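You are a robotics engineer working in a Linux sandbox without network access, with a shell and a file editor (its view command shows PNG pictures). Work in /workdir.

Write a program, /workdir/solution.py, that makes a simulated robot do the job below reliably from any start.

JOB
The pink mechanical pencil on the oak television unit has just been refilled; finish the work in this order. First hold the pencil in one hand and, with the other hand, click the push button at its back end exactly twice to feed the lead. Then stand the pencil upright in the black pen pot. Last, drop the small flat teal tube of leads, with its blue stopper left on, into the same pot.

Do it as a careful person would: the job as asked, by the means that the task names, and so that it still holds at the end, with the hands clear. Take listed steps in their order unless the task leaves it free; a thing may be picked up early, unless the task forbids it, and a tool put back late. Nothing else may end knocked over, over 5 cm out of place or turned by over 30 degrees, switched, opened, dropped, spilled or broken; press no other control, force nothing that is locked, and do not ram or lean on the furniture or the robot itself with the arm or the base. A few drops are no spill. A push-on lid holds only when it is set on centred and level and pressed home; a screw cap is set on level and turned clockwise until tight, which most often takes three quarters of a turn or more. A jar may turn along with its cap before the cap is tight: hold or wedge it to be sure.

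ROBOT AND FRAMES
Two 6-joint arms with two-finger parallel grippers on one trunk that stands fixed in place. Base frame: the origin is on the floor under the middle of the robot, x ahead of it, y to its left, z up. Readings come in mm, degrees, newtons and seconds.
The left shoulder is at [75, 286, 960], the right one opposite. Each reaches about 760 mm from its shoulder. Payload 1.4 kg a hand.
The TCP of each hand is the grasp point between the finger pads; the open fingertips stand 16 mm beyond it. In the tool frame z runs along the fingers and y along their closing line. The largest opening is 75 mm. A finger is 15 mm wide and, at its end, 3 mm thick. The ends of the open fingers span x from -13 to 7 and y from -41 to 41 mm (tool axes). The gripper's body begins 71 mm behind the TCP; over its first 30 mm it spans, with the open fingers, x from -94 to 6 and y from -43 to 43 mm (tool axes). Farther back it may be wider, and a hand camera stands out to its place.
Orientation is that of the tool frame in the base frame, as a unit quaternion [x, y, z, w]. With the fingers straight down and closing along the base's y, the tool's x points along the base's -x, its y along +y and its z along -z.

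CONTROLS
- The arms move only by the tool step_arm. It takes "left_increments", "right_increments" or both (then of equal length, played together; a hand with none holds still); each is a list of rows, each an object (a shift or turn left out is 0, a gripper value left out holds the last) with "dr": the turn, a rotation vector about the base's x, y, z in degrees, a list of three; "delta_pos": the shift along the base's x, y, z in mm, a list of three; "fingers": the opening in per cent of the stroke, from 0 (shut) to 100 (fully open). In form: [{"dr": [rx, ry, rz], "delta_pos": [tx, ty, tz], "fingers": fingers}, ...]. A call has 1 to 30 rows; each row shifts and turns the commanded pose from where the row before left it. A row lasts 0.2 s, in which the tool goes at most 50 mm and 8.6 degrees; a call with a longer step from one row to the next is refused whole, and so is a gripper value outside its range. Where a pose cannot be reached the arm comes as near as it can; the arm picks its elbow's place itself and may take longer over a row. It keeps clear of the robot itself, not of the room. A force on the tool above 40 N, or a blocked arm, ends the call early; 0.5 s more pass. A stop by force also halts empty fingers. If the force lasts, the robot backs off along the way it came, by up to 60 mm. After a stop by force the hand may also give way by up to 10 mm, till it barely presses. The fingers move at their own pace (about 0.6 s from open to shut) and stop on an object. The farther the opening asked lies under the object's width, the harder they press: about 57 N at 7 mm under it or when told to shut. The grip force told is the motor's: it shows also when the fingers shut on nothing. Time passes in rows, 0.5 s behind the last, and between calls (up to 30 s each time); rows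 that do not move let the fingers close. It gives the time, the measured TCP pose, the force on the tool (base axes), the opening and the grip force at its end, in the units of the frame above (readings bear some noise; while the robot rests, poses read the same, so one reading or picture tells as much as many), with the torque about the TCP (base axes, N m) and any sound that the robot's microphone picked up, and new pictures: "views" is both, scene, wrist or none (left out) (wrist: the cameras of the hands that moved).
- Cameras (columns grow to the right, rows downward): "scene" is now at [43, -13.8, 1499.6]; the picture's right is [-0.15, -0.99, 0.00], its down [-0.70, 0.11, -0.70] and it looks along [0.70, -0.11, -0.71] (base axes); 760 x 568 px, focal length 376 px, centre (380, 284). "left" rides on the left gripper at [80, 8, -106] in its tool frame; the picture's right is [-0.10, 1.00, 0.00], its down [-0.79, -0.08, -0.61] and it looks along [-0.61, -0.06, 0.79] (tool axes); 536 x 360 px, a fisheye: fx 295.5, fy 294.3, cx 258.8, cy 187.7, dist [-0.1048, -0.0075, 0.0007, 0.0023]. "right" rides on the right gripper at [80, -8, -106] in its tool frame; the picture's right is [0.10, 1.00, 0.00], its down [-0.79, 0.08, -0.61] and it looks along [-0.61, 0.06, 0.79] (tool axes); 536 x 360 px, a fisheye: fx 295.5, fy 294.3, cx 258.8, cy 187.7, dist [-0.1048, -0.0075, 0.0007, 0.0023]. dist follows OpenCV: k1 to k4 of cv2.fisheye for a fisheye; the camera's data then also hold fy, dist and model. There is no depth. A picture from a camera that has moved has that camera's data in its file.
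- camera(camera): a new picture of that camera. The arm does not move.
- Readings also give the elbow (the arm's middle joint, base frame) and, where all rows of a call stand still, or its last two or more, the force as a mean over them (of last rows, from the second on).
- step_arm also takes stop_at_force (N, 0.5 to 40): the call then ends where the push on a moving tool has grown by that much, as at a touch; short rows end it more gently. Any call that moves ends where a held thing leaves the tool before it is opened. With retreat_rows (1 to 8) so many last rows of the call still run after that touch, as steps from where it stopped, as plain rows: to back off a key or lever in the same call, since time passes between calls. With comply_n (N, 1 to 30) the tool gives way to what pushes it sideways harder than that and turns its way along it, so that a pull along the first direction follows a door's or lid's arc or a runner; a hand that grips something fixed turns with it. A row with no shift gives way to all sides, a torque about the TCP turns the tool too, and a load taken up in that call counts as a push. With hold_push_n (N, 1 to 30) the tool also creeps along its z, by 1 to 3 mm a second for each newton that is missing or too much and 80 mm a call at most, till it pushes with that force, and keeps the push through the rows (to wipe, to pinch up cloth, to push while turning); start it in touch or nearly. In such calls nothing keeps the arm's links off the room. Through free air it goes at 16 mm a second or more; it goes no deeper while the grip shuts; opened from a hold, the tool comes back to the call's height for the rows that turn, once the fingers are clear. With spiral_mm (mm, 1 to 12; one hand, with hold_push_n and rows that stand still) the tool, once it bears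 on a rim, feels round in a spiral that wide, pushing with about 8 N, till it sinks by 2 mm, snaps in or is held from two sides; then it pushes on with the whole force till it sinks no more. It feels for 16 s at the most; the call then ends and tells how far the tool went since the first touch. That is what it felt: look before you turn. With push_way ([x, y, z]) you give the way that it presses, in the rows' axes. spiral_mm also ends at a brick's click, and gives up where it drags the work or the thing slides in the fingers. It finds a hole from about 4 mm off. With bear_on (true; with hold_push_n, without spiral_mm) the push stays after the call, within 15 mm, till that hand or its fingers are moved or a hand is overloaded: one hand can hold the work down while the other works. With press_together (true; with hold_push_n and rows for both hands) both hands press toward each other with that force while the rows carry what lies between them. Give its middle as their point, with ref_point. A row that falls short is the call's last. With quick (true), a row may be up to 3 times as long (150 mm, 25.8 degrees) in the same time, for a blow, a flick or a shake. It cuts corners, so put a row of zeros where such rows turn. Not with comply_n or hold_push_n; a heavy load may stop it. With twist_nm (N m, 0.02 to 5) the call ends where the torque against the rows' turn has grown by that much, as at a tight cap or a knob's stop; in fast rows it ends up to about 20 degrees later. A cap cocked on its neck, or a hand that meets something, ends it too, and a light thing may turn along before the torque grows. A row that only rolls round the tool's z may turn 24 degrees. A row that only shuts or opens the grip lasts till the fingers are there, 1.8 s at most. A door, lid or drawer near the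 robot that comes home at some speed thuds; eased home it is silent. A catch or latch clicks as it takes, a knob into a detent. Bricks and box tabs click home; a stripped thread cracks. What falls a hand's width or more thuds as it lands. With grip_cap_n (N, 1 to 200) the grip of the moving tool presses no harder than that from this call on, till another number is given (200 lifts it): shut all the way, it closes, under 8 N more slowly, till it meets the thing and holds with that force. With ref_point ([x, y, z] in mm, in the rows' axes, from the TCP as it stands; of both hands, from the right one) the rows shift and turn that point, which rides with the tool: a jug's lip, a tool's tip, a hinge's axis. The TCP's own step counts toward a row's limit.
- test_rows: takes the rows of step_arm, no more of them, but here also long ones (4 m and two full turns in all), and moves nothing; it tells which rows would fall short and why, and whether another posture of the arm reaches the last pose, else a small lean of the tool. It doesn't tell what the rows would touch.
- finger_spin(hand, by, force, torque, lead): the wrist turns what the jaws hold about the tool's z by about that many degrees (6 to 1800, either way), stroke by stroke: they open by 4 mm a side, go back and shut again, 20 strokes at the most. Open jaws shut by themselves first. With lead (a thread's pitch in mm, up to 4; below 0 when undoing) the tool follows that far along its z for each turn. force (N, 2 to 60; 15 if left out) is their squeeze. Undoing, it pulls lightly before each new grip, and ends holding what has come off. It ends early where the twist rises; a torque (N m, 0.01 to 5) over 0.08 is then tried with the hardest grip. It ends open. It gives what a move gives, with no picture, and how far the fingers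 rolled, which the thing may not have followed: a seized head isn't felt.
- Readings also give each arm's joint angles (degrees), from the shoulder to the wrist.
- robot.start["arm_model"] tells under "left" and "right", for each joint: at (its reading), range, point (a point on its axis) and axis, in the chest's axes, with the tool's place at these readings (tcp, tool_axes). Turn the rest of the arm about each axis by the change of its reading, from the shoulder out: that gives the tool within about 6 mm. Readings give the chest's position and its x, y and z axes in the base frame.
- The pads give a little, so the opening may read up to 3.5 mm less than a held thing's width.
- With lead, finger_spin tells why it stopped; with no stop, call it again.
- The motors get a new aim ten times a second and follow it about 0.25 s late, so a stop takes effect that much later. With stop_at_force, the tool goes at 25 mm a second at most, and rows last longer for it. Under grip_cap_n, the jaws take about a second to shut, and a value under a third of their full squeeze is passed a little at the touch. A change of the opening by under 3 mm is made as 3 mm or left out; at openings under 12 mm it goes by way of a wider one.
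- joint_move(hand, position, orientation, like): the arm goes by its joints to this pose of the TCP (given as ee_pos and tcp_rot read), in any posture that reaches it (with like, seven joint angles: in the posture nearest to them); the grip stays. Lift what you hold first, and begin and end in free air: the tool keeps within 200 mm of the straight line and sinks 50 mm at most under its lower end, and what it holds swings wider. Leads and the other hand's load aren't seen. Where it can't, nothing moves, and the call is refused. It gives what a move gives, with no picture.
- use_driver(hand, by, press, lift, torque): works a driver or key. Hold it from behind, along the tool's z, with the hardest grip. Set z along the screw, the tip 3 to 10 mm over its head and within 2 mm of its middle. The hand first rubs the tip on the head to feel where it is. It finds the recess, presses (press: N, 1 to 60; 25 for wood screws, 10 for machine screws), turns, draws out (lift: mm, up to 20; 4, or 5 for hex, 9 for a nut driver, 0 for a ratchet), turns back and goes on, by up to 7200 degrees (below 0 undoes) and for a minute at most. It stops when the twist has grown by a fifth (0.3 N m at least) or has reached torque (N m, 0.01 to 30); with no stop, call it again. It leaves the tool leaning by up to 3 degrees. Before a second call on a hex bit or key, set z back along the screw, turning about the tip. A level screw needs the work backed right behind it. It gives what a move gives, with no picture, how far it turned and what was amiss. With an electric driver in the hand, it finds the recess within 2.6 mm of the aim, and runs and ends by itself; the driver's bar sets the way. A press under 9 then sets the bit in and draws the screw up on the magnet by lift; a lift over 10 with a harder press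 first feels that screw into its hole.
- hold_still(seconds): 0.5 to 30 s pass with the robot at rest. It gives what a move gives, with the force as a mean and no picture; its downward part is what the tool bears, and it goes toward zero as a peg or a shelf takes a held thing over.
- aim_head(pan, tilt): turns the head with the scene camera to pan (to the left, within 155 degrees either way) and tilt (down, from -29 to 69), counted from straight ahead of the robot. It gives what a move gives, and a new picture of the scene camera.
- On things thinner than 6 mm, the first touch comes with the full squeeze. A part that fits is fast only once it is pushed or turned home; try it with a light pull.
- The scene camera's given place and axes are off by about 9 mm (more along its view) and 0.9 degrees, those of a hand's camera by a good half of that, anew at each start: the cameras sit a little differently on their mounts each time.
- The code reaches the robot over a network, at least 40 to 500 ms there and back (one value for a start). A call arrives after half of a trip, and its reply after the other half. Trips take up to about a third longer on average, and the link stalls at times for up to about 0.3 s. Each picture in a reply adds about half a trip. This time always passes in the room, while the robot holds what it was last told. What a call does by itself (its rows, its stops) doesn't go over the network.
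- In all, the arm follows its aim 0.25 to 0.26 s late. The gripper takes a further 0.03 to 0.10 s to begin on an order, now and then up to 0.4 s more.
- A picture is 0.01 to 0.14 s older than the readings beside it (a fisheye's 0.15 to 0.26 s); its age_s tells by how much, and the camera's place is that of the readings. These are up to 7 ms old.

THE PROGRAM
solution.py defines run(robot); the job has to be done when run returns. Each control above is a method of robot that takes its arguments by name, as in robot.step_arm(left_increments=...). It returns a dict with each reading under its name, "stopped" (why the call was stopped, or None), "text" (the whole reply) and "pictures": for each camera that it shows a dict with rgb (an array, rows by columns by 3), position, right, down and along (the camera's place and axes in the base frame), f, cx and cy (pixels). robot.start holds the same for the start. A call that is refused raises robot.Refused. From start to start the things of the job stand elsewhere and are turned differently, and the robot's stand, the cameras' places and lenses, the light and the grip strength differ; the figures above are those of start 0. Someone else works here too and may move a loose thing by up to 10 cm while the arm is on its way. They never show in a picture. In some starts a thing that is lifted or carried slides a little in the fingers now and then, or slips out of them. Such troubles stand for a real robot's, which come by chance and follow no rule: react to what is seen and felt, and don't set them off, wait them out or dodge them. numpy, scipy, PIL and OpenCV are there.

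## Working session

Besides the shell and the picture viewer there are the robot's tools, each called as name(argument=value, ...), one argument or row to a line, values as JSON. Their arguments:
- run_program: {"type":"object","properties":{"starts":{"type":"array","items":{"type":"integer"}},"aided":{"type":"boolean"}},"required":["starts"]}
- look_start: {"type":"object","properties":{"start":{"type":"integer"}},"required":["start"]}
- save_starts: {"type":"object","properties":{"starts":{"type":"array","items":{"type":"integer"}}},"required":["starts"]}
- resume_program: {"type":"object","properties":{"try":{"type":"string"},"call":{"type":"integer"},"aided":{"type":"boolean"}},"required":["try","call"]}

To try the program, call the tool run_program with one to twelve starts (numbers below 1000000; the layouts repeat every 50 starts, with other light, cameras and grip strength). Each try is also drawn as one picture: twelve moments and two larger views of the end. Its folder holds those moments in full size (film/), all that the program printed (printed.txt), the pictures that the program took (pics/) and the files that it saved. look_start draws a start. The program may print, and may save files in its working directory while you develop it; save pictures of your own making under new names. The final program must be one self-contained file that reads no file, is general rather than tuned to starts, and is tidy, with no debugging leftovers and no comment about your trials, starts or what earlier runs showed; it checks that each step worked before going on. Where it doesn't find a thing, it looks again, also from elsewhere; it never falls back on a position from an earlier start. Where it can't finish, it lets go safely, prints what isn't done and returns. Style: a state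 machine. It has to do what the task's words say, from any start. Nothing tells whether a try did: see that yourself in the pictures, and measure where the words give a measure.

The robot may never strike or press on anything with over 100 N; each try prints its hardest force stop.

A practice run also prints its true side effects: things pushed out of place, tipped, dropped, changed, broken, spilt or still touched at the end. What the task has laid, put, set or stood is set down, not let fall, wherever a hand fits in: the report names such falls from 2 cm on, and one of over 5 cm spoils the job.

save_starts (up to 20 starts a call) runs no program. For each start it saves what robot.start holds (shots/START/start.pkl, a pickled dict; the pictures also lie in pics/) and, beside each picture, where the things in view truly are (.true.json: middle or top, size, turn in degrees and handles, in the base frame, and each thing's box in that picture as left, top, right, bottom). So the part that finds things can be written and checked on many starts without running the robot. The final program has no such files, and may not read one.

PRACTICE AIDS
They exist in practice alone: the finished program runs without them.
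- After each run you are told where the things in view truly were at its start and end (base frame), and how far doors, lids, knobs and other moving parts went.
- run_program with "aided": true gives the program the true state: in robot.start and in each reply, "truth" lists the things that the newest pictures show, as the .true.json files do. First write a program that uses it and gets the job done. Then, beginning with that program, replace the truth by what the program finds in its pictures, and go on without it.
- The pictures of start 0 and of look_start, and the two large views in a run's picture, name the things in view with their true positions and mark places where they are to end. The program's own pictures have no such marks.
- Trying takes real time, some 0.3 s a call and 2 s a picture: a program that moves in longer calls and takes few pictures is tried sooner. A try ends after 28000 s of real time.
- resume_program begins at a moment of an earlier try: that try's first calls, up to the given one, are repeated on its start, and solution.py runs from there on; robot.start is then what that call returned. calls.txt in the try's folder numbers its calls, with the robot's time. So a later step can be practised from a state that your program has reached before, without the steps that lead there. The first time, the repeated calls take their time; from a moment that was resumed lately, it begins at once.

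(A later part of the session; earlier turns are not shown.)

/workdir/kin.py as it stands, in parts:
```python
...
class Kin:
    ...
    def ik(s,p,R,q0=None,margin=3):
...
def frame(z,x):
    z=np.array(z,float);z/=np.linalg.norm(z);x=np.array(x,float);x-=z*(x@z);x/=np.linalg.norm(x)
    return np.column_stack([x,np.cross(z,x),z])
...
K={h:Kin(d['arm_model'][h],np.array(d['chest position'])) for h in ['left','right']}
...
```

View /workdir/v/a.png

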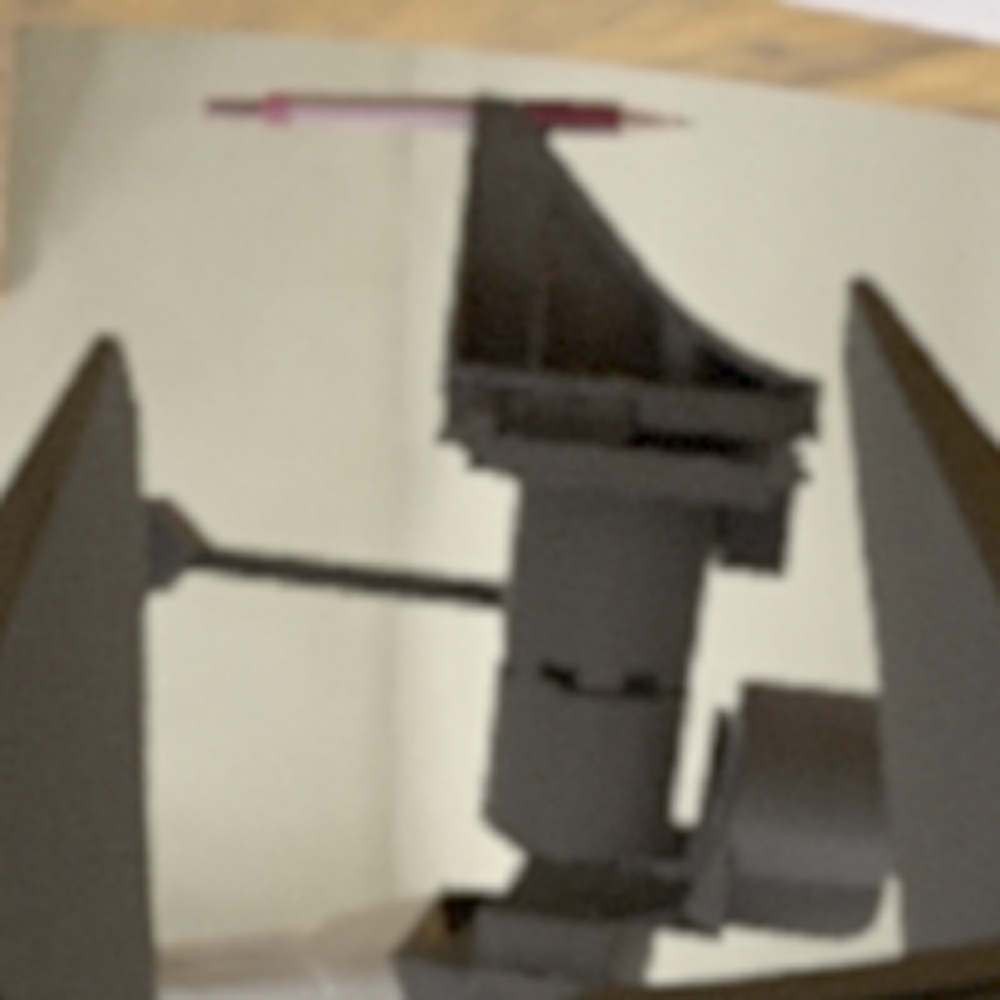

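```bash
cd /workdir; cat > cfg.py <<'E'
from kin import *
np.set_printoptions(precision=0,suppress=True,linewidth=200)
def sph(az,el): az,el=np.radians([az,el]); return np.array([np.cos(el)*np.cos(az),np.cos(el)*np.sin(az),np.sin(el)])
def sol(h,p,R):
    q,e=K[h].ik(np.array(p,float),R,[30,50,80,20,90,0]); return f'{q}'+('' if e<1 else ' FAIL')
print('click')
for P in [(430,-40,850),(480,-40,850),(520,-30,850),(480,0,830)]:
  for az in (0,15):
    u=sph(az,0); side=np.cross([0,0,1],u)
    zR=side*.707-np.array([0,0,.707]); zL=-side*.707-np.array([0,0,.707])
    RR=frame(zR,-u); RL=frame(zL,np.cross(u,zL))
    P=np.array(P); B=P-74*u
    print(P,az,'R',sol('right',P-RR@[0,0,11],RR),'L',sol('left',B-RL@[-6,6,2],RL))
print('handover')
for P in [(480,-40,850),(480,-20,880)]:
 for az in (-45,-60,-75):
  for el in (-30,-45):
   for roll in (0,30,60):
    u=sph(az,el); yl=np.cross([0,0,1],u); yl/=np.linalg.norm(yl)
    b=np.radians(55)
    # left: u = x cos b + z sin b
    n=np.cross(yl,u) # = ?
    if n[2]<0:n=-n
    zL=u*np.sin(b)+n*np.cos(b); xL=u*np.cos(b)-n*np.sin(b)
    RL=frame(zL,xL)
    r=np.radians(roll)
    zR=yl*np.sin(r)-n*np.cos(r)
    RR=frame(zR,-u); P=np.array(P); G=P-44*u
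    print(P,az,el,roll,'R',sol('right',P-RR@[0,0,11],RR),'L',sol('left',G-RL@[-4,0,3],RL), 'Lpitch',np.degrees(np.arcsin(-zL[2])).round())
print('insert')
for pot in [(477,275),(703,214),(682,339),(659,100),(513,303),(420,250),(780,150)]:
  for b in (45,55,65):
    a=np.degrees(np.arctan2(pot[1]-300,pot[0]-60))
    R=frame(sph(a,-b),[0,0,-1])
    print(pot,b,sol('left',[*pot,820],R),sol('left',[*pot,945],R))
E
python3 cfg.py
```

```text
click
[430 -40 850] 0 R [18. 40. 91. 32. 48. 25.] L [ 41.  25. 113.   9.  57. -40.]
[430 -40 850] 15 R [19. 51. 71. 55. 45.  5.] L [ 45.  25. 115.  -1.  69. -22.]
[480 -40 850] 0 R [16. 51. 72. 42. 47. 22.] L [ 36.  33. 100.  17.  55. -44.]
[480 -40 850] 15 R [17. 67. 40. 71. 45.  3.] L [ 40.  31. 104.   5.  66. -26.]
[520 -30 850] 0 R [16. 63. 49. 53. 47. 22.] L [ 32.  38.  90.  24.  53. -48.]
[520 -30 850] 15 R [17. 85.  5. 85. 45.  4.] FAIL L [ 36.  36.  96.  10.  64. -30.]
[480   0 830] 0 R [21. 54. 70. 36. 49. 28.] L [ 31.  31. 107.  14.  53. -49.]
[480   0 830] 15 R [21. 72. 35. 67. 45.  9.] L [ 36.  30. 112.   0.  64. -30.]
handover
[480 -40 850] -45 -30 0 R [18. 82.  8. 85. 63. 61.] FAIL L [ 35.  46. 138. -85.  80.   1.] FAIL Lpitch -5.0
[480 -40 850] -45 -30 30 R [15. 45. 85. 34. 51. 74.] L [ 35.  46. 138. -85.  80.   1.] FAIL Lpitch -5.0
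[480 -40 850] -45 -30 60 R [ 14.  40. 122. -37.  49.  99.] L [ 35.  46. 138. -85.  80.   1.] FAIL Lpitch -5.0
[480 -40 850] -45 -45 0 R [16. 86.  7. 85. 51. 55.] FAIL L [ 36.  32. 134. -65.  81.  -2.] Lpitch 10.0
[480 -40 850] -45 -45 30 R [12. 53. 78. 41. 38. 74.] L [ 36.  32. 134. -65.  81.  -2.] Lpitch 10.0
[480 -40 850] -45 -45 60 R [ 13.  45. 121. -43.  40. 113.] L [ 36.  32. 134. -65.  81.  -2.] Lpitch 10.0
[480 -40 850] -60 -30 0 R [17. 67. 38. 82. 61. 75.] L [ 27.  48. 132. -85.  57.   3.] FAIL Lpitch -5.0
[480 -40 850] -60 -30 30 R [ 16.  37. 102.  14.  57.  92.] L [ 27.  48. 132. -85.  57.   3.] FAIL Lpitch -5.0
[480 -40 850] -60 -30 60 R [ 19.  37. 133. -51.  66. 111.] L [ 27.  48. 132. -85.  57.   3.] FAIL Lpitch -5.0
[480 -40 850] -60 -45 0 R [14. 80. 20. 85. 47. 68.] FAIL L [ 28.  33. 129. -61.  59.  -6.] Lpitch 10.0
[480 -40 850] -60 -45 30 R [ 13.  42. 101.  11.  43.  97.] L [ 28.  33. 129. -61.  59.  -6.] Lpitch 10.0
[480 -40 850] -60 -45 60 R [ 17.  43. 132. -60.  57. 115.] FAIL L [ 28.  33. 129. -61.  59.  -6.] Lpitch 10.0
[480 -40 850] -75 -30 0 R [17. 52. 67. 60. 60. 92.] L [ 21.  52. 121. -85.  36.   7.] FAIL Lpitch -5.0
[480 -40 850] -75 -30 30 R [ 19.  30. 115.  -0.  67. 110.] L [ 21.  52. 121. -85.  36.   7.] FAIL Lpitch -5.0
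[480 -40 850] -75 -30 60 R [ 26.  36. 139. -58.  85. 115.] FAIL L [ 21.  52. 121. -85.  36.   7.] FAIL Lpitch -5.0
[480 -40 850] -75 -45 0 R [13. 56. 68. 57. 45. 88.] L [ 23.  37. 120. -50.  39. -13.] Lpitch 10.0
[480 -40 850] -75 -45 30 R [ 15.  35. 118. -12.  53. 115.] FAIL L [ 23.  37. 120. -50.  39. -13.] Lpitch 10.0
[480 -40 850] -75 -45 60 R [ 23.  43. 138. -70.  77. 115.] FAIL L [ 23.  37. 120. -50.  39. -13.] Lpitch 10.0
[480 -20 880] -45 -30 0 R [20. 79.  8. 85. 63. 64.] FAIL L [ 32.  38. 142. -85.  77.   1.] FAIL Lpitch -5.0
[480 -20 880] -45 -30 30 R [17. 43. 81. 37. 52. 77.] L [ 32.  38. 142. -85.  77.   1.] FAIL Lpitch -5.0
[480 -20 880] -45 -30 60 R [ 17.  35. 121. -32.  51. 101.] L [ 32.  38. 142. -85.  77.   1.] FAIL Lpitch -5.0
[480 -20 880] -45 -45 0 R [18. 83.  7. 85. 50. 58.] FAIL L [ 33.  24. 136. -59.  78.  -2.] Lpitch 10.0
[480 -20 880] -45 -45 30 R [15. 51. 76. 42. 39. 78.] L [ 33.  24. 136. -59.  78.  -2.] Lpitch 10.0
[480 -20 880] -45 -45 60 R [ 16.  40. 120. -39.  43. 115.] L [ 33.  24. 136. -59.  78.  -2.] Lpitch 10.0
[480 -20 880] -60 -30 0 R [19. 72. 21. 85. 61. 78.] FAIL L [ 24.  41. 135. -85.  54.   4.] FAIL Lpitch -5.0
[480 -20 880] -60 -30 30 R [19. 34. 99. 19. 59. 95.] L [ 24.  41. 135. -85.  54.   4.] FAIL Lpitch -5.0
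[480 -20 880] -60 -30 60 R [ 22.  31. 131. -45.  68. 113.] L [ 24.  41. 135. -85.  54.   4.] FAIL Lpitch -5.0
[480 -20 880] -60 -45 0 R [16. 81. 11. 85. 47. 72.] FAIL L [ 25.  26. 131. -55.  56.  -7.] Lpitch 10.0
[480 -20 880] -60 -45 30 R [ 16.  39.  99.  13.  44. 100.] L [ 25.  26. 131. -55.  56.  -7.] Lpitch 10.0
[480 -20 880] -60 -45 60 R [ 20.  37. 131. -54.  60. 115.] FAIL L [ 25.  26. 131. -55.  56.  -7.] Lpitch 10.0
[480 -20 880] -75 -30 0 R [19. 52. 61. 65. 60. 95.] L [ 18.  45. 124. -85.  33.   8.] FAIL Lpitch -5.0
[480 -20 880] -75 -30 30 R [ 22.  27. 111.   5.  68. 112.] L [ 18.  45. 124. -85.  33.   8.] FAIL Lpitch -5.0
[480 -20 880] -75 -30 60 R [ 29.  29. 137. -50.  88. 115.] FAIL L [ 18.  45. 124. -85.  33.   8.] FAIL Lpitch -5.0
[480 -20 880] -75 -45 0 R [16. 54. 65. 60. 45. 91.] L [ 20.  30. 121. -44.  36. -14.] Lpitch 10.0
[480 -20 880] -75 -45 30 R [ 18.  31. 116.  -8.  54. 115.] FAIL L [ 20.  30. 121. -44.  36. -14.] Lpitch 10.0
[480 -20 880] -75 -45 60 R [ 26.  36. 138. -62.  80. 115.] FAIL L [ 20.  30. 121. -44.  36. -14.] Lpitch 10.0
insert
(477, 275) 45 [  3.  20. 132. -17.  90.  -0.] [  3.   4. 117.  13.  90.  -0.]
(477, 275) 55 [  3.  23. 121.   1.  90.  -0.] [  3.  11. 105.  29.  90.  -0.]
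(477, 275) 65 [  3.  28. 109.  18.  90.  -0.] [ 3. 19. 91. 45. 90. -0.]
(703, 214) 45 [ 8. 66. 48. 21. 90.  0.] [ 8. 66. 20. 48. 90.  0.] FAIL
(703, 214) 55 [ 8. 86.  5. 53. 90.  0.] FAIL [ 8. 73.  5. 64. 90.  0.] FAIL
(703, 214) 65 [ 8. 85.  5. 62. 90.  0.] FAIL [ 8. 73.  5. 72. 90. -0.] FAIL
(682, 339) 45 [-4. 58. 64. 13. 90.  0.] [-4. 54. 42. 38. 90.  0.]
(682, 339) 55 [-4. 71. 34. 40. 90.  0.] [-4. 62. 25. 56. 90.  0.] FAIL
(682, 339) 65 [-4. 75. 25. 53. 90.  0.] FAIL [-4. 59. 30. 59. 90. -0.] FAIL
(659, 100) 45 [18. 61. 59. 15. 90.  0.] [18. 58. 34. 42. 90.  0.]
(659, 100) 55 [18. 80. 16. 49. 90.  0.] [18. 72.  5. 66. 90.  0.] FAIL
(659, 100) 65 [18. 84.  5. 63. 90.  0.] FAIL [18. 72.  5. 73. 90.  0.] FAIL
(513, 303) 45 [ -0.  26. 123. -13.  90.  -0.] [ -0.  12. 109.  15.  90.  -0.]
(513, 303) 55 [ -0.  29. 111.   5.  90.  -0.] [-0. 18. 95. 31. 90. -0.]
(513, 303) 65 [-0. 35. 98. 23. 90. -0.] [-0. 27. 80. 48. 90. -0.]
(420, 250) 45 [  8.  11. 145. -21.  90.  -0.] [  8.  -8. 129.  14.  90.  -0.]
(420, 250) 55 [  8.  13. 135.  -3.  90.  -0.] [  8.  -1. 118.  28.  90.  -0.]
(420, 250) 65 [  8.  18. 123.  13.  90.  -0.] [  8.   7. 106.  42.  90.  -0.]
(780, 150) 45 [12. 89.  5. 37. 90.  0.] FAIL [12. 77.  5. 48. 90.  0.] FAIL
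(780, 150) 55 [12. 87.  5. 47. 90.  0.] FAIL [12. 76.  5. 56. 90. -0.] FAIL
(780, 150) 65 [12. 86.  5. 55. 90. -0.] FAIL [12. 76.  5. 64. 90. -0.] FAIL
```

```bash
cd /workdir; cat > cfg2.py <<'E'
from kin import *
from scipy.spatial import cKDTree
np.set_printoptions(precision=0,suppress=True,linewidth=200)
def sph(az,el): az,el=np.radians([az,el]); return np.array([np.cos(el)*np.cos(az),np.cos(el)*np.sin(az),np.sin(el)])
def box(x,y,z,s=8):
    g=[np.linspace(a,b,max(2,int((b-a)/s)+1)) for a,b in (x,y,z)]
    return np.stack(np.meshgrid(*g),-1).reshape(-1,3)
def hand(gap):
    P=[box((-94,6),(-50,50),(-100,-66)),box((-72,-14),(-30,30),(-215,-100)),box((-14,70),(-6,6),(-128,-114)),box((65,98),(-22,22),(-130,-95))]
    for z in np.arange(16,-67,-4):
        xb=np.interp(-z,[-16,-6,20,45,66],[-11,-17,-36,-58,-92]); t=np.interp(-z,[-16,8,66],[3,8,26])
        for s in (1,-1): P.append(box((xb,7),sorted((s*gap/2,s*(gap/2+t))),(z,z+.01),5))
    return np.vstack(P)
HR,HL=hand(10),hand(35)
def margin(h,p,R):
    q,e=K[h].ik(np.array(p,float),R,[30,50,80,20,90,0])
    if e>1: return -1,q
    r=K[h].rng.copy(); r[2,0]=25; r[4]=[20,160]
    return np.minimum(q-r[:,0],r[:,1]-q).min(),q
def poses(P,az,el,rR,rL,b):
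    u=sph(az,el); side=np.cross([0,0,1],u); side/=np.linalg.norm(side); up=np.cross(u,side)
    rad=lambda r: up*np.cos(np.radians(r))+side*np.sin(np.radians(r))   # outward
    RR=frame(-rad(rR),-u); b=np.radians(b)
    RL=frame(u*np.sin(b)-rad(rL)*np.cos(b),u*np.cos(b)+rad(rL)*np.sin(b))
    P=np.array(P); G=P-44*u
    return P-RR@[0,0,11],RR,G-RL@[-4,0,3],RL
if __name__=='__main__':
    rng=np.random.default_rng(0); out=[]
    for i in range(3500):
        P=[rng.uniform(450,520),rng.uniform(-80,40),860]; az=rng.uniform(-150,30); el=rng.uniform(-70,10); rR=rng.uniform(-180,180)
        rL=rR+rng.choice([90,-90,180])
        pR,RR,pL,RL=poses(P,az,el,rR,rL,40)
        A=pR+HR@RR.T; B=pL+HL@RL.T
        if min(A[:,2].min(),B[:,2].min())<770 or RR[0,2]<-.3 or RL[0,2]<-.3: continue
        m1,q1=margin('right',pR,RR)
        if m1<10: continue
        m2,q2=margin('left',pL,RL)
        if m2<10: continue
        d=cKDTree(A).query(B)[0].min()
        out.append((min(m1,m2),d,np.array(P),az,el,rR,rL,q1,q2,min(A[:,2].min(),B[:,2].min())))
    out.sort(key=lambda o:-o[0])
    for o in out[:30]: print(*[np.round(v) for v in o])
E
time python3 cfg2.py
```

```text
20.0 20.0 [486. -48. 860.] -77.0 -50.0 -4.0 -94.0 [11. 51. 80. 44. 40. 93.] [ 40.  26. 119. -26. 109.  56.] 834.0
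17.0 20.0 [502. -57. 860.] -80.0 -25.0 -9.0 -99.0 [ 16.  42.  81.  44.  66. 101.] [ 33.  40. 128. -68.  93.  65.] 833.0
15.0 22.0 [492.  -7. 860.] -24.0 -22.0 -81.0 99.0 [ 15.  55. 112. -63.  37. 101.] [ 24.  39. 135. -73.  40. -76.] 791.0
13.0 22.0 [499.  24. 860.] -30.0 -32.0 -67.0 113.0 [ 19.  50. 104. -34.  40. 100.] [ 17.  38. 134. -72.  33. -59.] 796.0
11.0 20.0 [458. -13. 860.] -88.0 -26.0 11.0 -79.0 [ 22.  51.  65.  66.  62. 107.] [ 29.  24. 137. -47.  87.  74.] 849.0
11.0 22.0 [501.  33. 860.] -27.0 -31.0 -76.0 104.0 [ 20.  55. 105. -52.  41. 107.] [ 17.  33. 134. -59.  32. -73.] 787.0
11.0 20.0 [480. -57. 860.] -51.0 -20.0 -5.0 -95.0 [18. 60. 45. 77. 69. 70.] [ 51.  40. 129. -64. 140.  83.] 837.0
real	0m6.350s
user	0m6.500s
sys	0m0.040s
```

```bash
cd /workdir; cat > cfg3.py <<'E'
from cfg2 import *
from scipy.optimize import minimize
def score(v,b,show=False):
    P=[v[0],v[1],850]; az,el,rR,rL=v[2:]
    pR,RR,pL,RL=poses(P,az,el,rR,rL,b)
    A=pR+HR@RR.T; B=pL+HL@RL.T
    zmin=min(A[:,2].min(),B[:,2].min())
    m1,q1=margin('right',pR,RR)
    if m1<0: return -50
    m2,q2=margin('left',pL,RL)
    if m2<0: return -40
    far=HR[:,2]<-30
    d=cKDTree(A).query(B)[0].min(); d2=cKDTree(A[far]).query(B[HL[:,2]<-30])[0].min()
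    if show: print(b,v,'m',np.round([m1,m2,d,d2,zmin]),q1,q2)
    return min(m1,m2,d*2,d2*.8,(zmin-780),(v[0]-440),(530-v[0])+20)
rng=np.random.default_rng(0)
for b in (0,20,35,50,65):
    c=[]
    for i in range(900):
        v=np.array([rng.uniform(460,520),rng.uniform(-80,60),rng.uniform(-150,40),rng.uniform(-60,20),rng.uniform(-100,60),rng.uniform(-180,180)])
        c.append((score(v,b),i,v))
    c.sort(reverse=True)
    for s,_,v in c[:4]:
        for k in range(250):
            w=v+rng.normal(size=6)*[8,12,6,6,6,6]*rng.choice([.3,1]); t=score(w,b)
            if t>s: s,v=t,w
        score(v,b,True)
E
time python3 cfg3.py
```

```text
0 [470. -80.   6.  -8. -49.  81.] m [ 20.  21.  26.  55. 817.] [11. 60. 57. 65. 40.  8.] [ 35.  47. 123. -66.  41. -93.]
0 [471. -53.  21.   4. -25.  76.] m [ 18.  17.  26.  37. 808.] [22. 59. 46. 70. 65.  1.] [  40.   46.  131.  -71.   64. -101.]
0 [463. -20.  52.  11.   6.  67.] m [ 29.  24.  26.  26. 805.] [ 37.  51.  57.  59.  93. -15.] [ 53.  42. 126. -54. 109. -94.]
20 [468. -74.  -7. -14. -42.  81.] m [ 26.  26.  22.  59. 827.] [12. 54. 66. 56. 46. 26.] [ 36.  41. 129. -61.  48. -92.]
20 [489. -23. -85. -45.   9. -63.] m [ 23.  28.  22.  39. 831.] [15. 60. 61. 62. 44. 95.] [ 44.  29. 108.  -0. 132.  84.]
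20 [482. -50. -82. -40.   6. -72.] m [ 26.  26.  22.  40. 839.] [13. 56. 66. 62. 50. 91.] [ 47.  31. 115. -18. 134.  83.]
20 [529.  11. -96.  12. -77.   1.] m [ 18.  18.  22.  40. 818.] [ 45.  47. 115. -51. 142.  95.] [ 14.  62.  53.  62.  58. 100.]
35 [507. -71. -65. -32. -13. -95.] m [ 35.  34.  21.  49. 830.] [12. 51. 71. 51. 56. 83.] [ 45.  39. 122. -53. 126.  71.]
35 [509.  15. -58. -34. -17. -93.] m [ 31.  32.  21.  48. 836.] [20. 60. 56. 52. 54. 87.] [ 39.  30. 132. -50. 128.  74.]
35 [513.  57. -89.  11. -76.  13.] m [ 22.  21.  21.  51. 815.] [ 49.  48. 112. -50. 138.  95.] [ 6. 61. 63. 64. 43. 97.]
35 [481. -89. -71. -33.  -7. -85.] m [ 34.  35.  21.  49. 839.] [10. 47. 78. 53. 56. 84.] [ 48.  34. 119. -36. 125.  80.]
50 [488.   5. -51. -29. -20. -93.] m [ 37.  36.  20.  45. 838.] [21. 53. 67. 48. 57. 81.] [ 39.  27. 138. -52. 119.  80.]
50 [473. -28. -28. -25. -30.  92.] m [ 32.  33.  20.  69. 838.] [17. 55. 65. 54. 52. 54.] [ 31.  31. 136. -55.  53. -85.]
50 [470. -37. -35. -35. -26. 115.] m [ 28.  27.  20.  76. 814.] [15. 58. 63. 59. 48. 59.] [ 30.  33. 134. -61.  50. -60.]
50 [514.  -4. -25. -21. -39.  91.] m [ 29.  30.  20.  72. 836.] [18. 60. 57. 46. 49. 56.] [ 26.  36. 132. -58.  51. -88.]
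65 [484. -66. -59. -27. -16. -95.] m [ 39.  40.  21.  50. 839.] [14. 46. 79. 46. 60. 79.] [ 37.  32. 128. -48.  95.  76.]
65 [480.  10. -45. -33. -33. 132.] m [ 30.  31.  22.  64. 810.] [20. 47. 86. 24. 50. 83.] [ 24.  28. 138. -57.  52. -52.]
65 [502. -40. -55. -27. -20. -95.] m [ 39.  39.  21.  48. 838.] [16. 50. 73. 45. 59. 79.] [ 34.  32. 129. -49.  96.  76.]
65 [ 484. -107.  -62.  -26.  -16.  -96.] m [ 41.  41.  21.  51. 839.] [ 9. 42. 84. 46. 61. 77.] [ 40.  36. 122. -47.  94.  75.]
real	3m12.696s
user	3m12.716s
sys	0m0.052s
```

```bash
cd /workdir; cat > base2.py <<'E'
import numpy as np, pickle, cv2
from scipy.spatial.transform import Rotation as Rot
np.set_printoptions(precision=1,suppress=True,linewidth=200)
def rv(v): return Rot.from_rotvec(np.radians(v)).as_matrix()
def rlog(R): return np.degrees(Rot.from_matrix(R).as_rotvec())
def frame(z,x):
    z=np.array(z,float);z/=np.linalg.norm(z);x=np.array(x,float);x-=z*(x@z);x/=np.linalg.norm(x)
    return np.column_stack([x,np.cross(z,x),z])
def sph(az,el): az,el=np.radians([az,el]); return np.array([np.cos(el)*np.cos(az),np.cos(el)*np.sin(az),np.sin(el)])
class X:
    def __init__(s,robot):
        s.r=robot; s.last=dict(robot.start); s.log=[('start',{},robot.start)]
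    def pose(s,h): return np.array(s.last[h+'_ee_pos'],float),Rot.from_quat(s.last[h+'_tcp_rot']).as_matrix()
    def call(s,name,show=False,**k):
        o=getattr(s.r,name)(**k); s.last.update(o); s.log.append((name,k,o))
        known=('time_s','left_','right_','chest','head','left joints','right joints','taken')
        for l in o['text'].split('\n'):
            if show or not l.startswith(known): print('   !!',l)
        ex=[k for k in o if not k.startswith(known) and k not in('stopped','text','truth','pictures')]
        if ex: print('   keys',{k:o[k] for k in ex})
        return o
    def tr(s):
        return {t['name']:t for t in s.last.get('truth',[])}
    def rep(s,h,tag=''):
        p,R=s.pose(h); L=s.last; b=s.tr().get('pink pencil button',{})
        print(f"[{len(s.log)-1}] {tag} t={L['time_s']} {h} p={p} F={L[h+'_contact_force']} gap={L[h+'_finger_gap']} q={np.array(L[h+'_joint angles'])[[0,1,3,4,5,6]]} btn={b.get('handles')} {b.get('axis')} {b.get('now')}")
    def rel(s,h,dp,dr=(0,0,0),fingers=None,step=40,still=2,tag='',**k):
        dp=np.array(dp,float);dr=np.array(dr,float)
        n=max(1,int(np.ceil(max(np.linalg.norm(dp)/step,np.linalg.norm(dr)/8))))
        row={'delta_pos':(dp/n).tolist(),'dr':(dr/n).tolist()}
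        if fingers is not None: row['fingers']=fingers
        o=s.call('step_arm',**{h+'_increments':[row]*n+[{'delta_pos':[0,0,0]}]*still},**k); s.rep(h,tag); return o
    def go(s,h,p,R,fingers=None,step=40,tol=2,n=3,**k):
        for i in range(n):
            p0,R0=s.pose(h)
            if i and np.linalg.norm(p-p0)<tol: break
            s.rel(h,p-p0,rlog(R@R0.T),fingers,step,tag=f'err0={p-p0}',**k)
    def pic(s,c): return s.call('camera',camera=c)['pictures'][c]
    def save(s): pickle.dump(s.log,open('log.pkl','wb'))
E
cat > e3.py <<'E'
def run(robot):
    x=X(robot)
    try:
        D=frame([0,0,-1],[-1,0,0])
        x.go('left',[300,330,950],frame([0.3,-0.3,-1],[-1,0,0]),fingers=0,n=1)
        c=np.array([500,-163.])
        G=frame([0,0,-1],[0,-1,0])
        x.go('right',[c[0]-40,c[1],880],G,n=1)
        x.go('right',[c[0],c[1],745],G,fingers=35)
        x.rel('right',[0,0,0],still=8,hold_push_n=2)
        x.call('test_rows',True,right_increments=[{'delta_pos':[0,0,0]}])
        for i in range(4): x.rel('right',[0,0,3],still=0,tag='unload')
        x.pic('right')
        x.rel('right',[0,0,0],fingers=0)
        x.pic('right')
        x.go('right',x.pose('right')[0]+[0,0,40],G,step=10)
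        x.pic('right')
        P=np.array([480,-40,850.]);u=sph(0,0); side=np.cross([0,0,1],u)
        zR=side*.707-np.array([0,0,.707]); zL=-side*.707-np.array([0,0,.707])
        RR=frame(zR,-u); RL=frame(zL,np.cross(u,zL))
        x.go('right',P-RR@[0,0,11],RR)
        x.pic('right')
        B=np.array(x.tr()['pink pencil button']['handles'][0])
        x.go('left',B-RL@[-6,6,2]-30*u-60*zL,RL)
        x.pic('left');x.pic('right')
        x.go('left',B-RL@[-6,6,2]-20*u,RL)
        x.pic('left');x.pic('right');x.pic('scene')
        for i in range(22):
            x.rel('left',3*u,still=0,tag=f'press{i}'); x.rep('right')
            if x.tr()['pink pencil button']['now']>2.8: break
        x.pic('left');x.pic('right')
        for i in range(10):
            x.rel('left',-5*u,still=0,tag=f'back{i}'); x.rep('right')
        x.pic('left');x.pic('right')
    finally: x.save()
E
cat base2.py e3.py > solution.py
```

```text
(no output)
```

run_program(
  starts=[0],
  aided=true,
)

```text
start 0: the program ran to its end; ended at 62 s after 64 calls; force stops 0; side effects: pencil is still touched; picture: runs/007_start0/film.png
truly, at the start (base frame, mm): mechanical pencil middle [500.0, -161.0, 716.0], turned 0.0 degrees; pen pot middle [614.0, 230.0, 759.0], turned -87.0 degrees; lead tube middle [500.0, 14.0, 713.0], turned 0.0 degrees
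truly, at the end (base frame, mm): mechanical pencil middle [481.0, -49.0, 861.0], turned -90.0 degrees; pink pencil button middle [413.0, -49.0, 863.0], slid to -0.0 (shut 0.0, open 3.0); pen pot middle [614.0, 230.0, 759.0], turned -87.0 degrees; lead tube middle [500.0, 14.0, 713.0], turned 0.0 degrees; pencil cap middle [409.0, -49.0, 863.0], turned -90.0 degrees; lead tube cap middle [500.0, -20.0, 713.0], turned 0.0 degrees; fine pencil lead middle [500.0, 12.0, 712.0], turned 0.0 degrees; fine pencil lead middle [499.0, 13.0, 712.0], turned 0.0 degrees; fine pencil lead middle [501.0, 14.0, 712.0], turned 0.0 degrees; fine pencil lead middle [500.0, 15.0, 712.0], turned 0.0 degrees; fine pencil lead middle [498.0, 16.0, 712.0], turned 0.0 degrees; fine pencil lead middle [502.0, 16.0, 712.0], turned 0.0 degrees; paper sheet middle [779.0, -105.0, 710.0], its own corners [[671.0, 41.0, 710.0], [678.0, -256.0, 710.0], [888.0, -250.0, 710.0], [881.0, 47.0, 710.0]], 100% lying open; book middle [442.0, -38.0, 487.0], turned -90.0 degrees; book middle [442.0, -2.0, 487.0], turned -90.0 degrees; book middle [442.0, -74.0, 487.0], turned -90.0 degrees
truly, parts that move: wood door turns from 0 (shut) to 100 (open) degrees: 0 at the start, 0 to 0 on the way, 0 at the end; pink pencil button slides from 0 (shut) to 3 (open) mm: -0 at the start, -0 to 2.1 on the way, -0 at the end
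4.8 858. ] F=[6.5, -4.3, 0.0] gap=0.0 q=[ 35.5  36.6  90.7  25.3  51.7 -45.4] btn=[[412.0, -48.0, 859.0]] [1.0, 0.0, 0.04] 0.3
[55]  t=55.8 right p=[494.  -51.2 857.8] F=[3.4, 1.2, -1.4] gap=8.3 q=[15.7 50.  72.6 38.  48.6 22.3] btn=[[412.0, -48.0, 859.0]] [1.0, 0.0, 0.04] 0.3
[56] back3 t=56.6 left p=[407.  -45.2 858.6] F=[2.2, -2.8, 0.5] gap=0.0 q=[ 35.7  35.8  92.1  24.   52.1 -45.2] btn=[[410.0, -49.0, 859.0]] [1.0, 0.0, 0.03] -0.0
[56]  t=56.6 right p=[492.7 -51.6 857.4] F=[2.4, 1.2, -1.9] gap=8.3 q=[15.7 50.  72.6 38.5 48.6 22.3] btn=[[410.0, -49.0, 859.0]] [1.0, 0.0, 0.03] -0.0
[57] back4 t=57.5 left p=[404.5 -45.5 859.7] F=[6.8, -4.9, -0.1] gap=0.0 q=[ 36.1  34.7  93.8  22.3  52.6 -44.8] btn=[[408.0, -49.0, 860.0]] [1.0, 0.0, 0.02] -0.0
[57]  t=57.5 right p=[490.2 -51.6 857.6] F=[3.3, 0.3, -1.8] gap=8.3 q=[15.7 50.  72.6 39.1 48.5 22.4] btn=[[408.0, -49.0, 860.0]] [1.0, 0.0, 0.02] -0.0
[58] back5 t=58.3 left p=[402.6 -44.4 860.1] F=[7.7, -4.6, -1.3] gap=0.0 q=[ 36.3  34.   94.9  21.5  53.1 -44.5] btn=[[406.0, -49.0, 861.0]] [1.0, 0.01, 0.01] -0.0
[58]  t=58.3 right p=[488.8 -51.8 857.9] F=[2.9, -0.5, -1.0] gap=8.3 q=[15.7 50.  72.6 39.5 48.4 22.4] btn=[[406.0, -49.0, 861.0]] [1.0, 0.01, 0.01] -0.0
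[59] back6 t=59.2 left p=[399.6 -42.5 858.6] F=[4.1, -1.7, -0.4] gap=0.0 q=[ 36.5  33.2  96.4  20.7  53.8 -44.2] btn=[[404.0, -49.0, 862.0]] [1.0, 0.01, 0.0] -0.0
[59]  t=59.2 right p=[486.8 -51.8 858.1] F=[2.5, -0.1, -1.0] gap=8.3 q=[15.7 50.  72.6 40.1 48.2 22.4] btn=[[404.0, -49.0, 862.0]] [1.0, 0.01, 0.0] -0.0
[60] back7 t=60.0 left p=[396.7 -40.8 857.1] F=[5.1, -2.4, -0.6] gap=0.0 q=[ 36.7  32.6  97.8  19.7  54.5 -43.8] btn=[[402.0, -49.0, 863.0]] [1.0, 0.01, -0.01] -0.0
[60]  t=60.0 right p=[485.  -51.9 858.5] F=[3.0, -0.2, -0.7] gap=8.3 q=[15.7 50.  72.6 40.5 48.  22.4] btn=[[402.0, -49.0, 863.0]] [1.0, 0.01, -0.01] -0.0
[61] back8 t=60.9 left p=[391.5 -41.2 858. ] F=[4.8, -2.2, -0.3] gap=0.0 q=[ 37.2  31.6  99.2  18.8  54.8 -43.3] btn=[[402.0, -49.0, 863.0]] [1.0, 0.01, -0.01] -0.0
[61]  t=60.9 right p=[484.9 -51.8 858.6] F=[3.3, 1.2, -1.0] gap=8.3 q=[15.7 50.  72.6 40.6 47.9 22.4] btn=[[402.0, -49.0, 863.0]] [1.0, 0.01, -0.01] -0.0
[62] back9 t=61.7 left p=[386.1 -40.6 858.1] F=[6.1, -3.4, -1.0] gap=0.0 q=[ 37.6  30.8 100.5  18.2  55.  -42.9] btn=[[401.0, -49.0, 863.0]] [1.0, 0.01, -0.01] -0.0
[62]  t=61.7 right p=[484.8 -51.8 858.6] F=[3.2, -0.2, -2.1] gap=8.3 q=[15.7 50.  72.6 40.6 47.9 22.4] btn=[[401.0, -49.0, 863.0]] [1.0, 0.01, -0.01] -0.0
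```

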